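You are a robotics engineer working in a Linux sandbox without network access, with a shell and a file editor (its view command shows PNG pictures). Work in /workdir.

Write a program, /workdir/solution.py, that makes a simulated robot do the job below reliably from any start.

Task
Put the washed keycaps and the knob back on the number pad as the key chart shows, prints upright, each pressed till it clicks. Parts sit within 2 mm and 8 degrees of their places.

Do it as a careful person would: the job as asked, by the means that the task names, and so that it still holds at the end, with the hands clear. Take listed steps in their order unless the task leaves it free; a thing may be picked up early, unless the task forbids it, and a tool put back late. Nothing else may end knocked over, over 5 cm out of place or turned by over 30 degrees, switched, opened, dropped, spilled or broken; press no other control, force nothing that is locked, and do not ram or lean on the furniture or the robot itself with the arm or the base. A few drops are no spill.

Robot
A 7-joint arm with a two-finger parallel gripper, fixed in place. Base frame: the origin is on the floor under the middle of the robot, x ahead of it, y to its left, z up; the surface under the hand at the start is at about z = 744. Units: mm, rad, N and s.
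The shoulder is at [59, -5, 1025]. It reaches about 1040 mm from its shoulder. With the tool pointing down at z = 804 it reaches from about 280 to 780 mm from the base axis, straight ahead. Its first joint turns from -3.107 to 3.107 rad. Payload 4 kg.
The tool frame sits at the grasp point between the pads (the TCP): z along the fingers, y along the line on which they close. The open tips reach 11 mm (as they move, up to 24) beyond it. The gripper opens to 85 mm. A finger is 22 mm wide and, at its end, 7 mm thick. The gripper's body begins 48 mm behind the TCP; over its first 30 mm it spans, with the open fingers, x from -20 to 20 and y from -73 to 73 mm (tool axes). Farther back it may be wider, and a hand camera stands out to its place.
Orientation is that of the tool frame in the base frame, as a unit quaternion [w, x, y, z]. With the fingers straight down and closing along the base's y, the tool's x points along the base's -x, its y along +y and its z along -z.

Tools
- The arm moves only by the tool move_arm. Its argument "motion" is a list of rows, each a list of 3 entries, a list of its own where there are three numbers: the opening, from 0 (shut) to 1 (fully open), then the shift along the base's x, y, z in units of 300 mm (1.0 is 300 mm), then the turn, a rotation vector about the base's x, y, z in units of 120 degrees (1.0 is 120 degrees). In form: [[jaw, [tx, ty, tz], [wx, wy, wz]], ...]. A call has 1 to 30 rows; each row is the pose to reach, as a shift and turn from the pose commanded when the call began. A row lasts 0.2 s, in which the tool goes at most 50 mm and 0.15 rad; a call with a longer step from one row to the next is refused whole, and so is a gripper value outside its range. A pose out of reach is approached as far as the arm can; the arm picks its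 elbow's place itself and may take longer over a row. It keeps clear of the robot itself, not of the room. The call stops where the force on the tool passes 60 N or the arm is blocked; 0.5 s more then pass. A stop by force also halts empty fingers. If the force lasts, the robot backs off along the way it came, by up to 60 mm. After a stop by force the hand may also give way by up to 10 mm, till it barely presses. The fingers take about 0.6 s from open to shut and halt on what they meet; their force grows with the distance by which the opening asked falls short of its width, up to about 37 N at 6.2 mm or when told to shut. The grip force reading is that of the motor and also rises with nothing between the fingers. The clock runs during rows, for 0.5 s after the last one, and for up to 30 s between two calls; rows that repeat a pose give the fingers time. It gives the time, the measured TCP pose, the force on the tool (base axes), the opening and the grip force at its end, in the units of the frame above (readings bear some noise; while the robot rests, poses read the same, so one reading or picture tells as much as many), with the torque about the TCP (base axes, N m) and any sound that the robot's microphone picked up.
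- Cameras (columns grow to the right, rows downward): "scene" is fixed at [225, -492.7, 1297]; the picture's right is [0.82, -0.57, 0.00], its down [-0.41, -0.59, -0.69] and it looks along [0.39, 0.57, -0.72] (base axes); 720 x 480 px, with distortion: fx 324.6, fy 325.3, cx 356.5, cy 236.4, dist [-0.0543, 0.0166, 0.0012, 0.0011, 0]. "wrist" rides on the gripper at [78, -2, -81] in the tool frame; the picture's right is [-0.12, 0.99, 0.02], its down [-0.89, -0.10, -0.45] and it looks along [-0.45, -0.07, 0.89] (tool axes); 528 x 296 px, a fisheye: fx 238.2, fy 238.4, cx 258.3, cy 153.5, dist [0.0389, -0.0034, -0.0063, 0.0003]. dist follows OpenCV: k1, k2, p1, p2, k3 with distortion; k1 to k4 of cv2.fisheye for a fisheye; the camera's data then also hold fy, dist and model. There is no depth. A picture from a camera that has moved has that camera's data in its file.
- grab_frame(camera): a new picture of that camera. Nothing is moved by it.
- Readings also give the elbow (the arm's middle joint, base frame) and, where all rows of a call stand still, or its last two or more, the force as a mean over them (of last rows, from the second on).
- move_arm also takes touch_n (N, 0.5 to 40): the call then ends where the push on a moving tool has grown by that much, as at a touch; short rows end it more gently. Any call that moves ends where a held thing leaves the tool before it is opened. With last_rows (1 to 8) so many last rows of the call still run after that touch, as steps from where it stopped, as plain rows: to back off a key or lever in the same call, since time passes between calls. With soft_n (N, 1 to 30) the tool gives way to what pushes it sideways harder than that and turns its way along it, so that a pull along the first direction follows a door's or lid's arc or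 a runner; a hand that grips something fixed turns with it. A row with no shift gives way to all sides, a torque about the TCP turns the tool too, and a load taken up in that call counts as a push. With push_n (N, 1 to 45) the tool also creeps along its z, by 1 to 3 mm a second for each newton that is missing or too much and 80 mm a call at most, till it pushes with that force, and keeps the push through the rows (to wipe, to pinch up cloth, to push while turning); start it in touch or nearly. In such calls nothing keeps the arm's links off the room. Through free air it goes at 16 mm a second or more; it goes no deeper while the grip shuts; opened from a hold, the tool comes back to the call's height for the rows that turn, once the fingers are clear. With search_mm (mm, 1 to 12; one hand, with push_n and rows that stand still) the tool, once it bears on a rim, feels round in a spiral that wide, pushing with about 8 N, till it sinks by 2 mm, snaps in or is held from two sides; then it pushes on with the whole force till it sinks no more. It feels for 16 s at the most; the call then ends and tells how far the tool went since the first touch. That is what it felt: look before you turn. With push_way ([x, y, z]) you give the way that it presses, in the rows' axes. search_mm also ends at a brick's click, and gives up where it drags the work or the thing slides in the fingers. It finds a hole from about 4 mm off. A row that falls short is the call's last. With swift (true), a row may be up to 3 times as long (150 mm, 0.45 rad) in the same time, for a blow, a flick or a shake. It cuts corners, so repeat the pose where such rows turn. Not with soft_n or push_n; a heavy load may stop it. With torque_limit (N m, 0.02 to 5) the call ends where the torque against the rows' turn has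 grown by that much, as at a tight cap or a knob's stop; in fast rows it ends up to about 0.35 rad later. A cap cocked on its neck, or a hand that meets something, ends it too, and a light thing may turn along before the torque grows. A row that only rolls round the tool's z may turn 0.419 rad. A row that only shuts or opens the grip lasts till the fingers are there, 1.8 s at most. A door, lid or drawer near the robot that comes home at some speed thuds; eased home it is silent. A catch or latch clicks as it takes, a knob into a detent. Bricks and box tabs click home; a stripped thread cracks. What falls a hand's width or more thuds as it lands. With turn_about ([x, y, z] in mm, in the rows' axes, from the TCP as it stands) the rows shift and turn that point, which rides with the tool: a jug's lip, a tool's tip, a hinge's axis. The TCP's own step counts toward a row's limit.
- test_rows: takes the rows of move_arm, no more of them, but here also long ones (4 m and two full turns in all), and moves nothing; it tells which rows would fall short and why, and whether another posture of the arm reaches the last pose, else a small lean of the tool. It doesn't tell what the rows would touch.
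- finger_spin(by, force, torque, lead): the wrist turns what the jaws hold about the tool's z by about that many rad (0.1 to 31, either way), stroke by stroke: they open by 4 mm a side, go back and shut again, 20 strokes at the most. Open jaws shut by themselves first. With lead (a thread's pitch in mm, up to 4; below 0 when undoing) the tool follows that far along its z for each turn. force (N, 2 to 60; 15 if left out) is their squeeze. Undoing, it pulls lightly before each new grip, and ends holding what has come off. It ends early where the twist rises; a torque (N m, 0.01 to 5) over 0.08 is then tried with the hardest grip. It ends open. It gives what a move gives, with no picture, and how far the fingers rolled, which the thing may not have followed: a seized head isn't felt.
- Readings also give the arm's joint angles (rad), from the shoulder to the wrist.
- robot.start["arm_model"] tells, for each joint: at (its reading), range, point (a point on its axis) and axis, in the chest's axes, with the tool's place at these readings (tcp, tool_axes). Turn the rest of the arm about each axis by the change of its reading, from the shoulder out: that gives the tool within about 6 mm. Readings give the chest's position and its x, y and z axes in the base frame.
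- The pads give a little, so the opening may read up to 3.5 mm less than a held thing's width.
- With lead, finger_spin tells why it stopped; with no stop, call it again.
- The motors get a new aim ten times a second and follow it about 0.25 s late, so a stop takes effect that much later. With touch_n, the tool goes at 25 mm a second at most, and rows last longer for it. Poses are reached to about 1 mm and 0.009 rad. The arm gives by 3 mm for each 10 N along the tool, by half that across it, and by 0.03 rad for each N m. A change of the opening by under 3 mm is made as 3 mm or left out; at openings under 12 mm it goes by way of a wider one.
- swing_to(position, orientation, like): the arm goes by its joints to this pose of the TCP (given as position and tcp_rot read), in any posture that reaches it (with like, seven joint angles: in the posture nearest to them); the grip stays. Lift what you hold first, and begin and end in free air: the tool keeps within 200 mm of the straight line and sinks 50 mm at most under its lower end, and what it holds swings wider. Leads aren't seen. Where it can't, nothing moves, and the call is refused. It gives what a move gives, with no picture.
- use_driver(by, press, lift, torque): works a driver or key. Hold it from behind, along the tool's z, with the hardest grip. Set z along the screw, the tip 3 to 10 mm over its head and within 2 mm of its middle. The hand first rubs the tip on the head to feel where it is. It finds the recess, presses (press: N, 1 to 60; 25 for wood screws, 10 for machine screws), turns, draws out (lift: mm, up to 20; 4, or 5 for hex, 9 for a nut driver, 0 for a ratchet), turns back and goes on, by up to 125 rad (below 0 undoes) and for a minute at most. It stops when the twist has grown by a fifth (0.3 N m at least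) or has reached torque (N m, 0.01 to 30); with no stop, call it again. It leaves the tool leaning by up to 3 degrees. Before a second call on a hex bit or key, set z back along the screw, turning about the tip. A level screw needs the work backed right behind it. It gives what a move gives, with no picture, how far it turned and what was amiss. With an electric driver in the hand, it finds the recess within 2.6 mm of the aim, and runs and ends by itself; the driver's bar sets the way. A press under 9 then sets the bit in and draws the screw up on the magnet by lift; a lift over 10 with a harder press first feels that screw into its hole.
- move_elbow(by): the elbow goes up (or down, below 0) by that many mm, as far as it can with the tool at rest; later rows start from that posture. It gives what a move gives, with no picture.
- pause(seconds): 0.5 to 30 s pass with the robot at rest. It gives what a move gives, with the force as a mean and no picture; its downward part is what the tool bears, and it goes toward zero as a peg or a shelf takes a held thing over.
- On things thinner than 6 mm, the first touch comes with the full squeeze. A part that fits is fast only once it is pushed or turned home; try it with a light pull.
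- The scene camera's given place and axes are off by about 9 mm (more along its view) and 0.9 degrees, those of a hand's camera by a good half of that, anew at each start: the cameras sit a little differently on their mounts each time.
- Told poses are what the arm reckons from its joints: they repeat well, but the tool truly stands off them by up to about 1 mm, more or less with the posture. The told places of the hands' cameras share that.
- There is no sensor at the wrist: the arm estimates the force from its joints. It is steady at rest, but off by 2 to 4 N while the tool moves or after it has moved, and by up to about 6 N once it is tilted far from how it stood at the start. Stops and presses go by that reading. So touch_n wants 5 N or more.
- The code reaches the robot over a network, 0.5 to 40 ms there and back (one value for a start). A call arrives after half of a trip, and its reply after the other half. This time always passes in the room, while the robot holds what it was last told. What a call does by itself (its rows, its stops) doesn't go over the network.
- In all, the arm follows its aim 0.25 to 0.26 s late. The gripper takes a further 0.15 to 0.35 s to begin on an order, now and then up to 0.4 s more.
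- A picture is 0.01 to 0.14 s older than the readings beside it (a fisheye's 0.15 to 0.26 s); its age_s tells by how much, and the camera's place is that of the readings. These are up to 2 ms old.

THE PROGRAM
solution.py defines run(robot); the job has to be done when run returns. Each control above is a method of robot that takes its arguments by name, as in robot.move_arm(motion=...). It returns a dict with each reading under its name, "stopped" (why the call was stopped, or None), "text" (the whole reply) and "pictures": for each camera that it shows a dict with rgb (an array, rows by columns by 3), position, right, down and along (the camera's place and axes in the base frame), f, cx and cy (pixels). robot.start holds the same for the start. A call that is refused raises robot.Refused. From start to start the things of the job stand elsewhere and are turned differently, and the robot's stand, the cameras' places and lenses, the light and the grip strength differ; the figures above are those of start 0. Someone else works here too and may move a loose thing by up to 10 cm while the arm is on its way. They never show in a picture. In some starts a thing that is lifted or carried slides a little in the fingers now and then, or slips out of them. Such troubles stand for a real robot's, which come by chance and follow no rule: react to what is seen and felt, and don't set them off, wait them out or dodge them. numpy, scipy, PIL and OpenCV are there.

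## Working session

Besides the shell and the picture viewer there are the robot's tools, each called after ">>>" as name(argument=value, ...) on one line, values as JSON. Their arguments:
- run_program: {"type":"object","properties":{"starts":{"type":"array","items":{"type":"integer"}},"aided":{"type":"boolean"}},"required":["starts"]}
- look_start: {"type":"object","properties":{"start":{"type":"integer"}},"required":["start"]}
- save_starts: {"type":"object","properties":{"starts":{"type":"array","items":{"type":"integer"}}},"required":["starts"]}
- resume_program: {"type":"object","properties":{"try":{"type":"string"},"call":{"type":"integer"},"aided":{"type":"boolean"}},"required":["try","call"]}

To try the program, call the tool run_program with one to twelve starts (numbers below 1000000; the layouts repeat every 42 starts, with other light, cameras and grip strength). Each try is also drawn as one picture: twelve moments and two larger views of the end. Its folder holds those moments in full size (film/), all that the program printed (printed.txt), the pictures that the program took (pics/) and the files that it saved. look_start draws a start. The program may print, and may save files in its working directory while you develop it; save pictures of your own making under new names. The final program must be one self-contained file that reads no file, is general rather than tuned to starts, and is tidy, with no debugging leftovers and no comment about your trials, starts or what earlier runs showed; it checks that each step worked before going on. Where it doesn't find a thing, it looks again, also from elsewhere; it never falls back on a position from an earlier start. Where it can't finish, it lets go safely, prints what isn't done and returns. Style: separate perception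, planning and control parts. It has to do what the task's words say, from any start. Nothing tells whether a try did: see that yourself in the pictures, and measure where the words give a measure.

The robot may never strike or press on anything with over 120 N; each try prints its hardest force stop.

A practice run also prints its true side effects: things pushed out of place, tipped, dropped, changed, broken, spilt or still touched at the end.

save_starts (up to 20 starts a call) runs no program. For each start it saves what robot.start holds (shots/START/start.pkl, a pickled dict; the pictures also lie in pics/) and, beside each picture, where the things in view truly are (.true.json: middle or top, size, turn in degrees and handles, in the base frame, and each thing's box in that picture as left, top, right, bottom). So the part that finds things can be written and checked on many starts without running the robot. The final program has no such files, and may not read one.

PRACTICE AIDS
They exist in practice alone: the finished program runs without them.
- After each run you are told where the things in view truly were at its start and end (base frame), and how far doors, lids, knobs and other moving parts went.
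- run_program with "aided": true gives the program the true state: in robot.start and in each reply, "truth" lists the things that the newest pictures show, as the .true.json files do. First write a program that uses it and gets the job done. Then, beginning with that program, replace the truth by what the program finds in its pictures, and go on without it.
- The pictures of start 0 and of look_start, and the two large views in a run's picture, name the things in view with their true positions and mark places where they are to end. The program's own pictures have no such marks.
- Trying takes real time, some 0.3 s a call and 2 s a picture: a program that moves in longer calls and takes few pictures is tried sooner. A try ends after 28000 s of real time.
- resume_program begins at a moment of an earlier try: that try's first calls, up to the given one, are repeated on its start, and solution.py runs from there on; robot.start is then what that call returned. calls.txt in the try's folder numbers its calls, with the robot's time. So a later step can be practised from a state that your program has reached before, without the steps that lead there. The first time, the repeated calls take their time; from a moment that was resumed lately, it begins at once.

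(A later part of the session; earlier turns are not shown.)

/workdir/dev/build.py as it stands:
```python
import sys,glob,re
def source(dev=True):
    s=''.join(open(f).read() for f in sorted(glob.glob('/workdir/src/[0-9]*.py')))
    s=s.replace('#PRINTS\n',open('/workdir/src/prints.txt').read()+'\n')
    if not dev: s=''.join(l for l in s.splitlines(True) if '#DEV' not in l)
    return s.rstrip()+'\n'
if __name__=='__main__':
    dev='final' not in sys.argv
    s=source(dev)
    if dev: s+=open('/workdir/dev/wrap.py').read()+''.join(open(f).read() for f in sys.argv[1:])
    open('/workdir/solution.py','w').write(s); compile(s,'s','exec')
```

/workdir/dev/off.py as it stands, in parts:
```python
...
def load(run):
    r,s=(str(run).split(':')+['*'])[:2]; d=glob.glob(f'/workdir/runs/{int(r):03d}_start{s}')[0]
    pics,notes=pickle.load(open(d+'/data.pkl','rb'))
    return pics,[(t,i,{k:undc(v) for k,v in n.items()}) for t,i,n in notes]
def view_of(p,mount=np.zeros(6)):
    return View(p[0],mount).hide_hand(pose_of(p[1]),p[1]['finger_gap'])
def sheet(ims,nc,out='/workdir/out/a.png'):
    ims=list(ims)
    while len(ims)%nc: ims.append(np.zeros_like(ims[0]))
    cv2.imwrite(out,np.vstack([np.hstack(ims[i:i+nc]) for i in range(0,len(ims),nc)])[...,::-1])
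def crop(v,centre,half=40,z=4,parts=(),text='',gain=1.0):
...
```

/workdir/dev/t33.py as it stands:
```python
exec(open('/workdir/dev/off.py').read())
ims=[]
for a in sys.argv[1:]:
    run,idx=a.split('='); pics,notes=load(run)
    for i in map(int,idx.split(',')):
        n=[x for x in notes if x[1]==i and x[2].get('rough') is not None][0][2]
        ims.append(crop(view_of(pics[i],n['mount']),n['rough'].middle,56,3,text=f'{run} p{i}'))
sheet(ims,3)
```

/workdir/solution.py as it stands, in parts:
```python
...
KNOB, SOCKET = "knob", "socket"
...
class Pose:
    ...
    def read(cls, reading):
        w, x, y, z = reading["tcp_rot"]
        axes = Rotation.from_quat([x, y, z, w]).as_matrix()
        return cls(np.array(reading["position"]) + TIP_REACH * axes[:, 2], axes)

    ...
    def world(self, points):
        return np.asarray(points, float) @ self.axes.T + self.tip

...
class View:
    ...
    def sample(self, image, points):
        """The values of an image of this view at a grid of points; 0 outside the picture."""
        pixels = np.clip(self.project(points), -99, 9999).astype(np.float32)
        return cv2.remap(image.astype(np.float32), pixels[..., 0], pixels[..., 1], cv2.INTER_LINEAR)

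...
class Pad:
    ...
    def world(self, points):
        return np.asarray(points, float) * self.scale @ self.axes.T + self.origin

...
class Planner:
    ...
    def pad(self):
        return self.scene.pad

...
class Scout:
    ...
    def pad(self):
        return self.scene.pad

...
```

```bash
cd /workdir && export OMP_NUM_THREADS=1 && python3 dev/t33.py 24:1=286,287,288; grep -n -B3 -A3 "p285\] BACK" runs/024_start1/log.txt | cut -c1-160
```

```text
627-[1419 2552s p285]   take [2.2 0.  4.8] lean 24 roll -114 0.49 [0.222, 0.942, 0.066, 1.332, -0.627, 0.792, -1.562]
628-[1421 2554s p285]   gap 17.7 17.7 19.7
629-[1424 2564s p285]   lower 1 [ 0.4 -0.2  8.2] [-2.3 -1.4 15.6] 17.7
630:[1424 2564s p285] BACK .
631-[1427 2574s p285]   lower 1 [ 0.2 -0.2  0.1] [1.  0.3 2.8] 17.7
632-[1437 2589s p288] resting . m0.34 i0.56 T[ 0.   1.1 -0.2] -63 180 180 [-134.6  -40.6   11. ]
633-[1437 2589s p288] inspect . . m0.34 i0.56 T[ 0.   1.1 -0.2] -63 180 moved [ 0.1 -0.1  0. ] 14 lead 1.0  180
```

View /workdir/out/a.png

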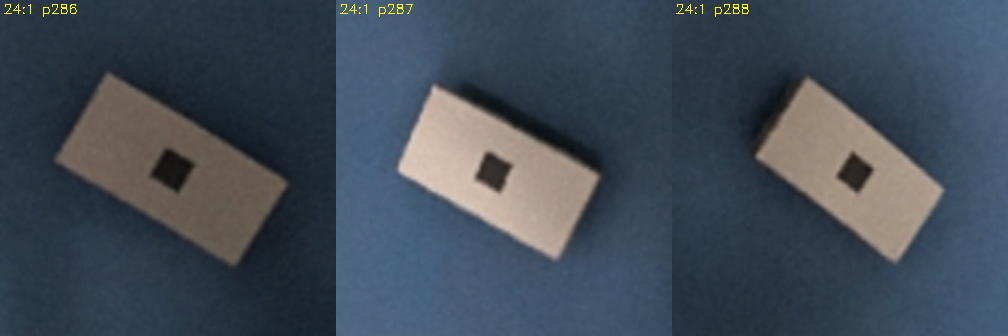

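>>> run_program(starts=[1,6,26,28,30,32,36,38], aided=true)

```text
start 1: the program ran to its end; ended at 1046 s after 654 calls; force stops 0; side effects: none; picture: runs/025_start1/film.png
truly, at the start (base frame, mm): keycap middle [546.0, -28.0, 744.0], turned 98.0 degrees; keycap middle [715.0, 232.0, 744.0], turned 64.0 degrees; keycap middle [645.0, 227.0, 744.0], turned -132.0 degrees; keycap middle [682.0, 195.0, 744.0], turned 94.0 degrees; long keycap middle [577.0, 31.0, 744.0], turned 12.0 degrees; long keycap middle [641.0, -58.0, 744.0], turned -163.0 degrees; wide keycap middle [709.0, -13.0, 744.0], turned -17.0 degrees; keycap middle [789.0, 246.0, 744.0], turned -101.0 degrees; keycap middle [658.0, 327.0, 744.0], turned 167.0 degrees; keycap middle [671.0, -143.0, 744.0], turned 24.0 degrees; keycap middle [711.0, 320.0, 744.0], turned 124.0 degrees; keycap middle [626.0, 278.0, 744.0], turned -144.0 degrees; keycap middle [614.0, -88.0, 744.0], turned 167.0 degrees; keycap middle [622.0, -12.0, 744.0], turned -58.0 degrees; keycap middle [541.0, -73.0, 744.0], turned 170.0 degrees; keycap middle [752.0, 175.0, 744.0], turned 41.0 degrees
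truly, at the end (base frame, mm): keycap middle [704.0, 118.0, 764.0], turned -105.0 degrees; keycap middle [699.0, 100.0, 764.0], turned -105.0 degrees; keycap middle [694.0, 82.0, 764.0], turned -105.0 degrees; keycap middle [690.0, 65.0, 764.0], turned -105.0 degrees; long keycap middle [663.0, 72.0, 764.0], turned -105.0 degrees; long keycap middle [627.0, 81.0, 764.0], turned -105.0 degrees; wide keycap middle [630.0, 129.0, 764.0], turned -105.0 degrees; keycap middle [623.0, 102.0, 764.0], turned -105.0 degrees; keycap middle [650.0, 133.0, 764.0], turned -105.0 degrees; keycap middle [645.0, 115.0, 764.0], turned -105.0 degrees; keycap middle [641.0, 97.0, 764.0], turned -105.0 degrees; keycap middle [668.0, 128.0, 764.0], turned -105.0 degrees; keycap middle [663.0, 110.0, 764.0], turned -105.0 degrees; keycap middle [659.0, 92.0, 764.0], turned -105.0 degrees; keycap middle [686.0, 123.0, 764.0], turned -105.0 degrees; keycap middle [681.0, 105.0, 764.0], turned -105.0 degrees
All keycaps and the knob have clicked home.
{'DROP': 9, 'MISSET': 9, 'NOGRIP': 1}

start 6: the program ran to its end; ended at 1246 s after 746 calls; force stops 0; side effects: none; picture: runs/025_start6/film.png
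truly, at the start (base frame, mm): keycap middle [685.0, 182.0, 759.0], turned -54.0 degrees; keycap middle [694.0, 226.0, 759.0], turned -67.0 degrees; keycap middle [694.0, -51.0, 759.0], turned -176.0 degrees; keycap middle [600.0, -121.0, 759.0], turned -153.0 degrees; long keycap middle [625.0, -52.0, 759.0], turned 177.0 degrees; long keycap middle [670.0, 9.0, 759.0], turned 165.0 degrees; wide keycap middle [534.0, 9.0, 759.0], turned 61.0 degrees; keycap middle [543.0, -76.0, 759.0], turned 105.0 degrees; keycap middle [571.0, 279.0, 759.0], turned -44.0 degrees; keycap middle [587.0, 180.0, 759.0], turned 160.0 degrees; keycap middle [688.0, -92.0, 759.0], turned 9.0 degrees; keycap middle [587.0, 345.0, 759.0], turned 43.0 degrees; keycap middle [654.0, 261.0, 759.0], turned 129.0 degrees; keycap middle [669.0, 341.0, 759.0], turned -137.0 degrees; keycap middle [535.0, -34.0, 759.0], turned -166.0 degrees; keycap middle [648.0, 198.0, 759.0], turned 51.0 degrees
truly, at the end (base frame, mm): keycap middle [652.0, 122.0, 779.0], turned -96.0 degrees; keycap middle [650.0, 104.0, 779.0], turned -97.0 degrees; keycap middle [648.0, 86.0, 779.0], turned -96.0 degrees; keycap middle [646.0, 69.0, 779.0], turned -96.0 degrees; long keycap middle [619.0, 71.0, 779.0], turned -96.0 degrees; long keycap middle [583.0, 75.0, 779.0], turned -96.0 degrees; wide keycap middle [579.0, 121.0, 779.0], turned -96.0 degrees; keycap middle [576.0, 94.0, 779.0], turned -97.0 degrees; keycap middle [598.0, 128.0, 779.0], turned -96.0 degrees; keycap middle [596.0, 110.0, 779.0], turned -96.0 degrees; keycap middle [594.0, 92.0, 779.0], turned -96.0 degrees; keycap middle [616.0, 126.0, 779.0], turned -96.0 degrees; keycap middle [614.0, 108.0, 779.0], turned -96.0 degrees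; keycap middle [612.0, 90.0, 779.0], turned -97.0 degrees; keycap middle [634.0, 124.0, 779.0], turned -97.0 degrees; keycap middle [632.0, 106.0, 779.0], turned -96.0 degrees
All keycaps and the knob have clicked home.
{'DROP': 10, 'MISSET': 10, 'NOGRIP': 1}

start 26: the program ran to its end; ended at 1041 s after 640 calls; force stops 0; side effects: none; picture: runs/025_start26/film.png
truly, at the start (base frame, mm): keycap middle [689.0, -144.0, 753.0], turned -133.0 degrees; keycap middle [703.0, 77.0, 753.0], turned -29.0 degrees; keycap middle [688.0, 108.0, 753.0], turned -47.0 degrees; keycap middle [548.0, 235.0, 753.0], turned -132.0 degrees; long keycap middle [613.0, -138.0, 753.0], turned 2.0 degrees; long keycap middle [693.0, -224.0, 753.0], turned -112.0 degrees; wide keycap middle [732.0, -118.0, 753.0], turned 141.0 degrees; keycap middle [639.0, 67.0, 753.0], turned -104.0 degrees; keycap middle [637.0, -248.0, 753.0], turned -151.0 degrees; keycap middle [734.0, -191.0, 753.0], turned -11.0 degrees; keycap middle [613.0, 153.0, 753.0], turned 44.0 degrees; keycap middle [771.0, -256.0, 753.0], turned -158.0 degrees; keycap middle [677.0, -261.0, 753.0], turned -160.0 degrees; keycap middle [564.0, 80.0, 753.0], turned 157.0 degrees; keycap middle [703.0, 188.0, 753.0], turned -48.0 degrees; keycap middle [649.0, 103.0, 753.0], turned 64.0 degrees
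truly, at the end (base frame, mm): keycap middle [682.0, -15.0, 774.0], turned -82.0 degrees; keycap middle [685.0, -34.0, 774.0], turned -82.0 degrees; keycap middle [687.0, -52.0, 774.0], turned -82.0 degrees; keycap middle [690.0, -70.0, 774.0], turned -82.0 degrees; long keycap middle [662.0, -74.0, 774.0], turned -82.0 degrees; long keycap middle [625.0, -79.0, 774.0], turned -82.0 degrees; wide keycap middle [610.0, -35.0, 774.0], turned -82.0 degrees; keycap middle [614.0, -62.0, 774.0], turned -81.0 degrees; keycap middle [627.0, -23.0, 774.0], turned -82.0 degrees; keycap middle [629.0, -41.0, 774.0], turned -82.0 degrees; keycap middle [632.0, -60.0, 774.0], turned -82.0 degrees; keycap middle [645.0, -20.0, 774.0], turned -83.0 degrees; keycap middle [648.0, -39.0, 774.0], turned -82.0 degrees; keycap middle [650.0, -57.0, 774.0], turned -82.0 degrees; keycap middle [664.0, -18.0, 774.0], turned -82.0 degrees; keycap middle [666.0, -36.0, 774.0], turned -82.0 degrees
All keycaps and the knob have clicked home.
{'NOGRIP': 1, 'DROP': 6, 'MISSET': 6}

start 28: the program ran to its end; ended at 943 s after 574 calls; force stops 0; side effects: none; picture: runs/025_start28/film.png
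truly, at the start (base frame, mm): keycap middle [570.0, 234.0, 747.0], turned 121.0 degrees; keycap middle [640.0, -41.0, 747.0], turned 100.0 degrees; keycap middle [570.0, -88.0, 747.0], turned -27.0 degrees; keycap middle [567.0, -139.0, 747.0], turned -42.0 degrees; long keycap middle [661.0, -105.0, 747.0], turned -121.0 degrees; long keycap middle [703.0, -58.0, 747.0], turned 59.0 degrees; wide keycap middle [566.0, -44.0, 747.0], turned 136.0 degrees; keycap middle [645.0, 167.0, 747.0], turned 104.0 degrees; keycap middle [563.0, 324.0, 747.0], turned 50.0 degrees; keycap middle [649.0, 282.0, 747.0], turned 126.0 degrees; keycap middle [735.0, -101.0, 747.0], turned -103.0 degrees; keycap middle [626.0, 211.0, 747.0], turned 51.0 degrees; keycap middle [653.0, -157.0, 747.0], turned 158.0 degrees; keycap middle [587.0, 175.0, 747.0], turned -174.0 degrees; keycap middle [698.0, 167.0, 747.0], turned 71.0 degrees; keycap middle [726.0, -136.0, 747.0], turned 152.0 degrees
truly, at the end (base frame, mm): keycap middle [673.0, 82.0, 767.0], turned -89.0 degrees; keycap middle [673.0, 64.0, 767.0], turned -89.0 degrees; keycap middle [673.0, 46.0, 767.0], turned -89.0 degrees; keycap middle [673.0, 28.0, 767.0], turned -89.0 degrees; long keycap middle [646.0, 27.0, 767.0], turned -89.0 degrees; long keycap middle [610.0, 27.0, 767.0], turned -89.0 degrees; wide keycap middle [600.0, 72.0, 767.0], turned -89.0 degrees; keycap middle [601.0, 45.0, 767.0], turned -89.0 degrees; keycap middle [618.0, 81.0, 767.0], turned -90.0 degrees; keycap middle [619.0, 63.0, 767.0], turned -89.0 degrees; keycap middle [619.0, 45.0, 767.0], turned -89.0 degrees; keycap middle [637.0, 82.0, 767.0], turned -90.0 degrees; keycap middle [637.0, 63.0, 767.0], turned -89.0 degrees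; keycap middle [637.0, 45.0, 767.0], turned -89.0 degrees; keycap middle [655.0, 82.0, 767.0], turned -89.0 degrees; keycap middle [655.0, 64.0, 767.0], turned -89.0 degrees
All keycaps and the knob have clicked home.
{'DROP': 5, 'MISSET': 5}

start 30: the program ran to its end; ended at 885 s after 526 calls; force stops 0; side effects: none; picture: runs/025_start30/film.png
truly, at the start (base frame, mm): keycap middle [619.0, -97.0, 745.0], turned -157.0 degrees; keycap middle [780.0, -134.0, 745.0], turned 14.0 degrees; keycap middle [727.0, -45.0, 745.0], turned -18.0 degrees; keycap middle [601.0, 221.0, 745.0], turned -67.0 degrees; long keycap middle [742.0, 6.0, 745.0], turned 22.0 degrees; long keycap middle [615.0, -34.0, 745.0], turned 121.0 degrees; wide keycap middle [687.0, -90.0, 745.0], turned 165.0 degrees; keycap middle [558.0, 127.0, 745.0], turned -10.0 degrees; keycap middle [606.0, 269.0, 745.0], turned 103.0 degrees; keycap middle [546.0, 178.0, 745.0], turned -35.0 degrees; keycap middle [630.0, -127.0, 745.0], turned 55.0 degrees; keycap middle [530.0, 289.0, 745.0], turned -95.0 degrees; keycap middle [613.0, 166.0, 745.0], turned 37.0 degrees; keycap middle [686.0, 178.0, 745.0], turned 36.0 degrees; keycap middle [689.0, -153.0, 745.0], turned 4.0 degrees; keycap middle [684.0, 223.0, 745.0], turned 30.0 degrees
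truly, at the end (base frame, mm): keycap middle [663.0, 94.0, 765.0], turned -80.0 degrees; keycap middle [666.0, 77.0, 765.0], turned -80.0 degrees; keycap middle [670.0, 59.0, 765.0], turned -79.0 degrees; keycap middle [673.0, 42.0, 765.0], turned -79.0 degrees; long keycap middle [647.0, 37.0, 765.0], turned -79.0 degrees; long keycap middle [612.0, 31.0, 765.0], turned -80.0 degrees; wide keycap middle [595.0, 72.0, 765.0], turned -80.0 degrees; keycap middle [600.0, 46.0, 765.0], turned -79.0 degrees; keycap middle [611.0, 85.0, 765.0], turned -79.0 degrees; keycap middle [614.0, 67.0, 765.0], turned -80.0 degrees; keycap middle [617.0, 50.0, 765.0], turned -79.0 degrees; keycap middle [628.0, 88.0, 765.0], turned -79.0 degrees; keycap middle [631.0, 70.0, 765.0], turned -80.0 degrees; keycap middle [635.0, 53.0, 765.0], turned -80.0 degrees; keycap middle [646.0, 91.0, 765.0], turned -79.0 degrees; keycap middle [649.0, 74.0, 765.0], turned -80.0 degrees
All keycaps and the knob have clicked home.
{'DROP': 3, 'MISSET': 3}

start 32: the program ran to its end; ended at 964 s after 607 calls; force stops 0; side effects: none; picture: runs/025_start32/film.png
truly, at the start (base frame, mm): keycap middle [723.0, 63.0, 744.0], turned -39.0 degrees; keycap middle [655.0, 99.0, 744.0], turned 31.0 degrees; keycap middle [653.0, 65.0, 744.0], turned 106.0 degrees; keycap middle [671.0, -304.0, 744.0], turned -180.0 degrees; long keycap middle [654.0, -250.0, 744.0], turned -25.0 degrees; long keycap middle [710.0, -196.0, 744.0], turned 79.0 degrees; wide keycap middle [578.0, -192.0, 744.0], turned -129.0 degrees; keycap middle [613.0, 41.0, 744.0], turned -66.0 degrees; keycap middle [733.0, 25.0, 744.0], turned -87.0 degrees; keycap middle [744.0, -233.0,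 744.0], turned 100.0 degrees; keycap middle [583.0, -323.0, 744.0], turned -89.0 degrees; keycap middle [646.0, 24.0, 744.0], turned -93.0 degrees; keycap middle [613.0, 111.0, 744.0], turned 18.0 degrees; keycap middle [747.0, -286.0, 744.0], turned 62.0 degrees; keycap middle [655.0, -175.0, 744.0], turned 122.0 degrees; keycap middle [576.0, -239.0, 744.0], turned 75.0 degrees
truly, at the end (base frame, mm): keycap middle [688.0, -67.0, 764.0], turned -91.0 degrees; keycap middle [687.0, -85.0, 764.0], turned -91.0 degrees; keycap middle [687.0, -103.0, 764.0], turned -91.0 degrees; keycap middle [687.0, -121.0, 764.0], turned -91.0 degrees; long keycap middle [660.0, -121.0, 764.0], turned -91.0 degrees; long keycap middle [624.0, -120.0, 764.0], turned -91.0 degrees; wide keycap middle [616.0, -75.0, 764.0], turned -91.0 degrees; keycap middle [615.0, -102.0, 764.0], turned -91.0 degrees; keycap middle [634.0, -66.0, 764.0], turned -91.0 degrees; keycap middle [633.0, -84.0, 764.0], turned -90.0 degrees; keycap middle [633.0, -102.0, 764.0], turned -91.0 degrees; keycap middle [652.0, -67.0, 764.0], turned -91.0 degrees; keycap middle [651.0, -85.0, 764.0], turned -90.0 degrees; keycap middle [651.0, -103.0, 764.0], turned -90.0 degrees; keycap middle [670.0, -67.0, 764.0], turned -91.0 degrees; keycap middle [669.0, -85.0, 764.0], turned -91.0 degrees
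All keycaps and the knob have clicked home.
{'DROP': 7, 'MISSET': 7, 'NOGRIP': 1}

start 36: the program ran to its end; ended at 1202 s after 712 calls; force stops 0; side effects: none; picture: runs/025_start36/film.png
truly, at the start (base frame, mm): keycap middle [552.0, 449.0, 742.0], turned -43.0 degrees; keycap middle [646.0, 434.0, 742.0], turned 14.0 degrees; keycap middle [588.0, 484.0, 742.0], turned -139.0 degrees; keycap middle [574.0, 384.0, 742.0], turned 149.0 degrees; long keycap middle [612.0, 218.0, 742.0], turned -117.0 degrees; long keycap middle [719.0, 283.0, 742.0], turned -57.0 degrees; wide keycap middle [710.0, 218.0, 742.0], turned 48.0 degrees; keycap middle [630.0, 166.0, 742.0], turned 142.0 degrees; keycap middle [731.0, 167.0, 742.0], turned 174.0 degrees; keycap middle [655.0, 232.0, 742.0], turned 14.0 degrees; keycap middle [527.0, 502.0, 742.0], turned -49.0 degrees; keycap middle [415.0, 508.0, 742.0], turned -34.0 degrees; keycap middle [514.0, 362.0, 742.0], turned 86.0 degrees; keycap middle [762.0, 240.0, 742.0], turned -132.0 degrees; keycap middle [792.0, 198.0, 742.0], turned 151.0 degrees; keycap middle [665.0, 113.0, 742.0], turned -81.0 degrees
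truly, at the end (base frame, mm): keycap middle [629.0, 362.0, 763.0], turned -56.0 degrees; keycap middle [639.0, 346.0, 763.0], turned -56.0 degrees; keycap middle [649.0, 331.0, 763.0], turned -56.0 degrees; keycap middle [660.0, 316.0, 763.0], turned -56.0 degrees; long keycap middle [637.0, 300.0, 763.0], turned -57.0 degrees; long keycap middle [606.0, 280.0, 763.0], turned -57.0 degrees; wide keycap middle [573.0, 313.0, 763.0], turned -56.0 degrees; keycap middle [588.0, 290.0, 763.0], turned -56.0 degrees; keycap middle [583.0, 331.0, 763.0], turned -56.0 degrees; keycap middle [593.0, 316.0, 763.0], turned -56.0 degrees; keycap middle [603.0, 300.0, 763.0], turned -56.0 degrees; keycap middle [598.0, 341.0, 763.0], turned -57.0 degrees; keycap middle [609.0, 326.0, 763.0], turned -56.0 degrees; keycap middle [619.0, 310.0, 763.0], turned -55.0 degrees; keycap middle [614.0, 351.0, 763.0], turned -57.0 degrees; keycap middle [624.0, 336.0, 763.0], turned -57.0 degrees
All keycaps and the knob have clicked home.
{'DROP': 9, 'MISSET': 9, 'MISS': 1, 'NOGRIP': 1}

start 38: the program ran to its end; ended at 1304 s after 778 calls; force stops 0; side effects: none; picture: runs/025_start38/film.png
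truly, at the start (base frame, mm): keycap middle [591.0, -115.0, 754.0], turned -163.0 degrees; keycap middle [727.0, 291.0, 754.0], turned 95.0 degrees; keycap middle [552.0, 245.0, 754.0], turned -166.0 degrees; keycap middle [642.0, 300.0, 754.0], turned -99.0 degrees; long keycap middle [628.0, -69.0, 754.0], turned 87.0 degrees; long keycap middle [571.0, 4.0, 754.0], turned 22.0 degrees; wide keycap middle [705.0, -26.0, 754.0], turned -153.0 degrees; keycap middle [554.0, 192.0, 754.0], turned -117.0 degrees; keycap middle [698.0, -127.0, 754.0], turned -124.0 degrees; keycap middle [641.0, 197.0, 754.0], turned -15.0 degrees; keycap middle [611.0, -34.0, 754.0], turned -180.0 degrees; keycap middle [545.0, -101.0, 754.0], turned 170.0 degrees; keycap middle [565.0, 357.0, 754.0], turned 82.0 degrees; keycap middle [630.0, 234.0, 754.0], turned 62.0 degrees; keycap middle [534.0, -56.0, 754.0], turned -128.0 degrees; keycap middle [666.0, -89.0, 754.0], turned -107.0 degrees
truly, at the end (base frame, mm): keycap middle [658.0, 106.0, 774.0], turned -95.0 degrees; keycap middle [656.0, 88.0, 774.0], turned -96.0 degrees; keycap middle [655.0, 71.0, 774.0], turned -95.0 degrees; keycap middle [653.0, 53.0, 774.0], turned -96.0 degrees; long keycap middle [626.0, 55.0, 774.0], turned -95.0 degrees; long keycap middle [590.0, 59.0, 774.0], turned -95.0 degrees; wide keycap middle [586.0, 104.0, 774.0], turned -95.0 degrees; keycap middle [583.0, 77.0, 774.0], turned -95.0 degrees; keycap middle [604.0, 111.0, 774.0], turned -95.0 degrees; keycap middle [603.0, 93.0, 774.0], turned -95.0 degrees; keycap middle [601.0, 76.0, 774.0], turned -95.0 degrees; keycap middle [622.0, 110.0, 774.0], turned -96.0 degrees; keycap middle [621.0, 92.0, 774.0], turned -95.0 degrees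; keycap middle [619.0, 74.0, 774.0], turned -95.0 degrees; keycap middle [640.0, 108.0, 774.0], turned -96.0 degrees; keycap middle [638.0, 90.0, 774.0], turned -95.0 degrees
All keycaps and the knob have clicked home.
{'DROP': 11, 'MISSET': 11, 'NOGRIP': 1}
```

```bash
cd /workdir && export OMP_NUM_THREADS=1 && rm -rf src_v7 && cp -r src src_v7 && python3 - <<'P'
exec(open('/workdir/dev/off.py').read())
ims=[]
for run in ('23:301','23:303','23:313'):
    pics,notes=load(run)
    t,i,n=[x for x in notes if x[0]=='inspect' and x[2]['rough'].name==KNOB][0]
    ims.append(crop(view_of(pics[i],n['mount']),n['rough'].middle,42,4,text=run))
for run in ('23:301','23:303','23:313'):
    pics,notes=load(run)
    t,i,n=[x for x in notes if x[0]=='final'][0]
    v=view_of(pics[i],n['mount']); pad=n['pad']
    x,y=np.meshgrid(np.arange(336)*.5-84,98-np.arange(336)*.5)
    ims.append(np.uint8(v.sample(v.rgb,pad.world(np.stack([x,y,0*x+32],-1)))))
sheet(ims,3)
P
python3 dev/build.py final; grep -n -E "log\(|note\(|show\(|DEV|open\(|pickle" solution.py | grep -v "np.log"; wc solution.py
```

```text
 1730  9907 83932 solution.py
```

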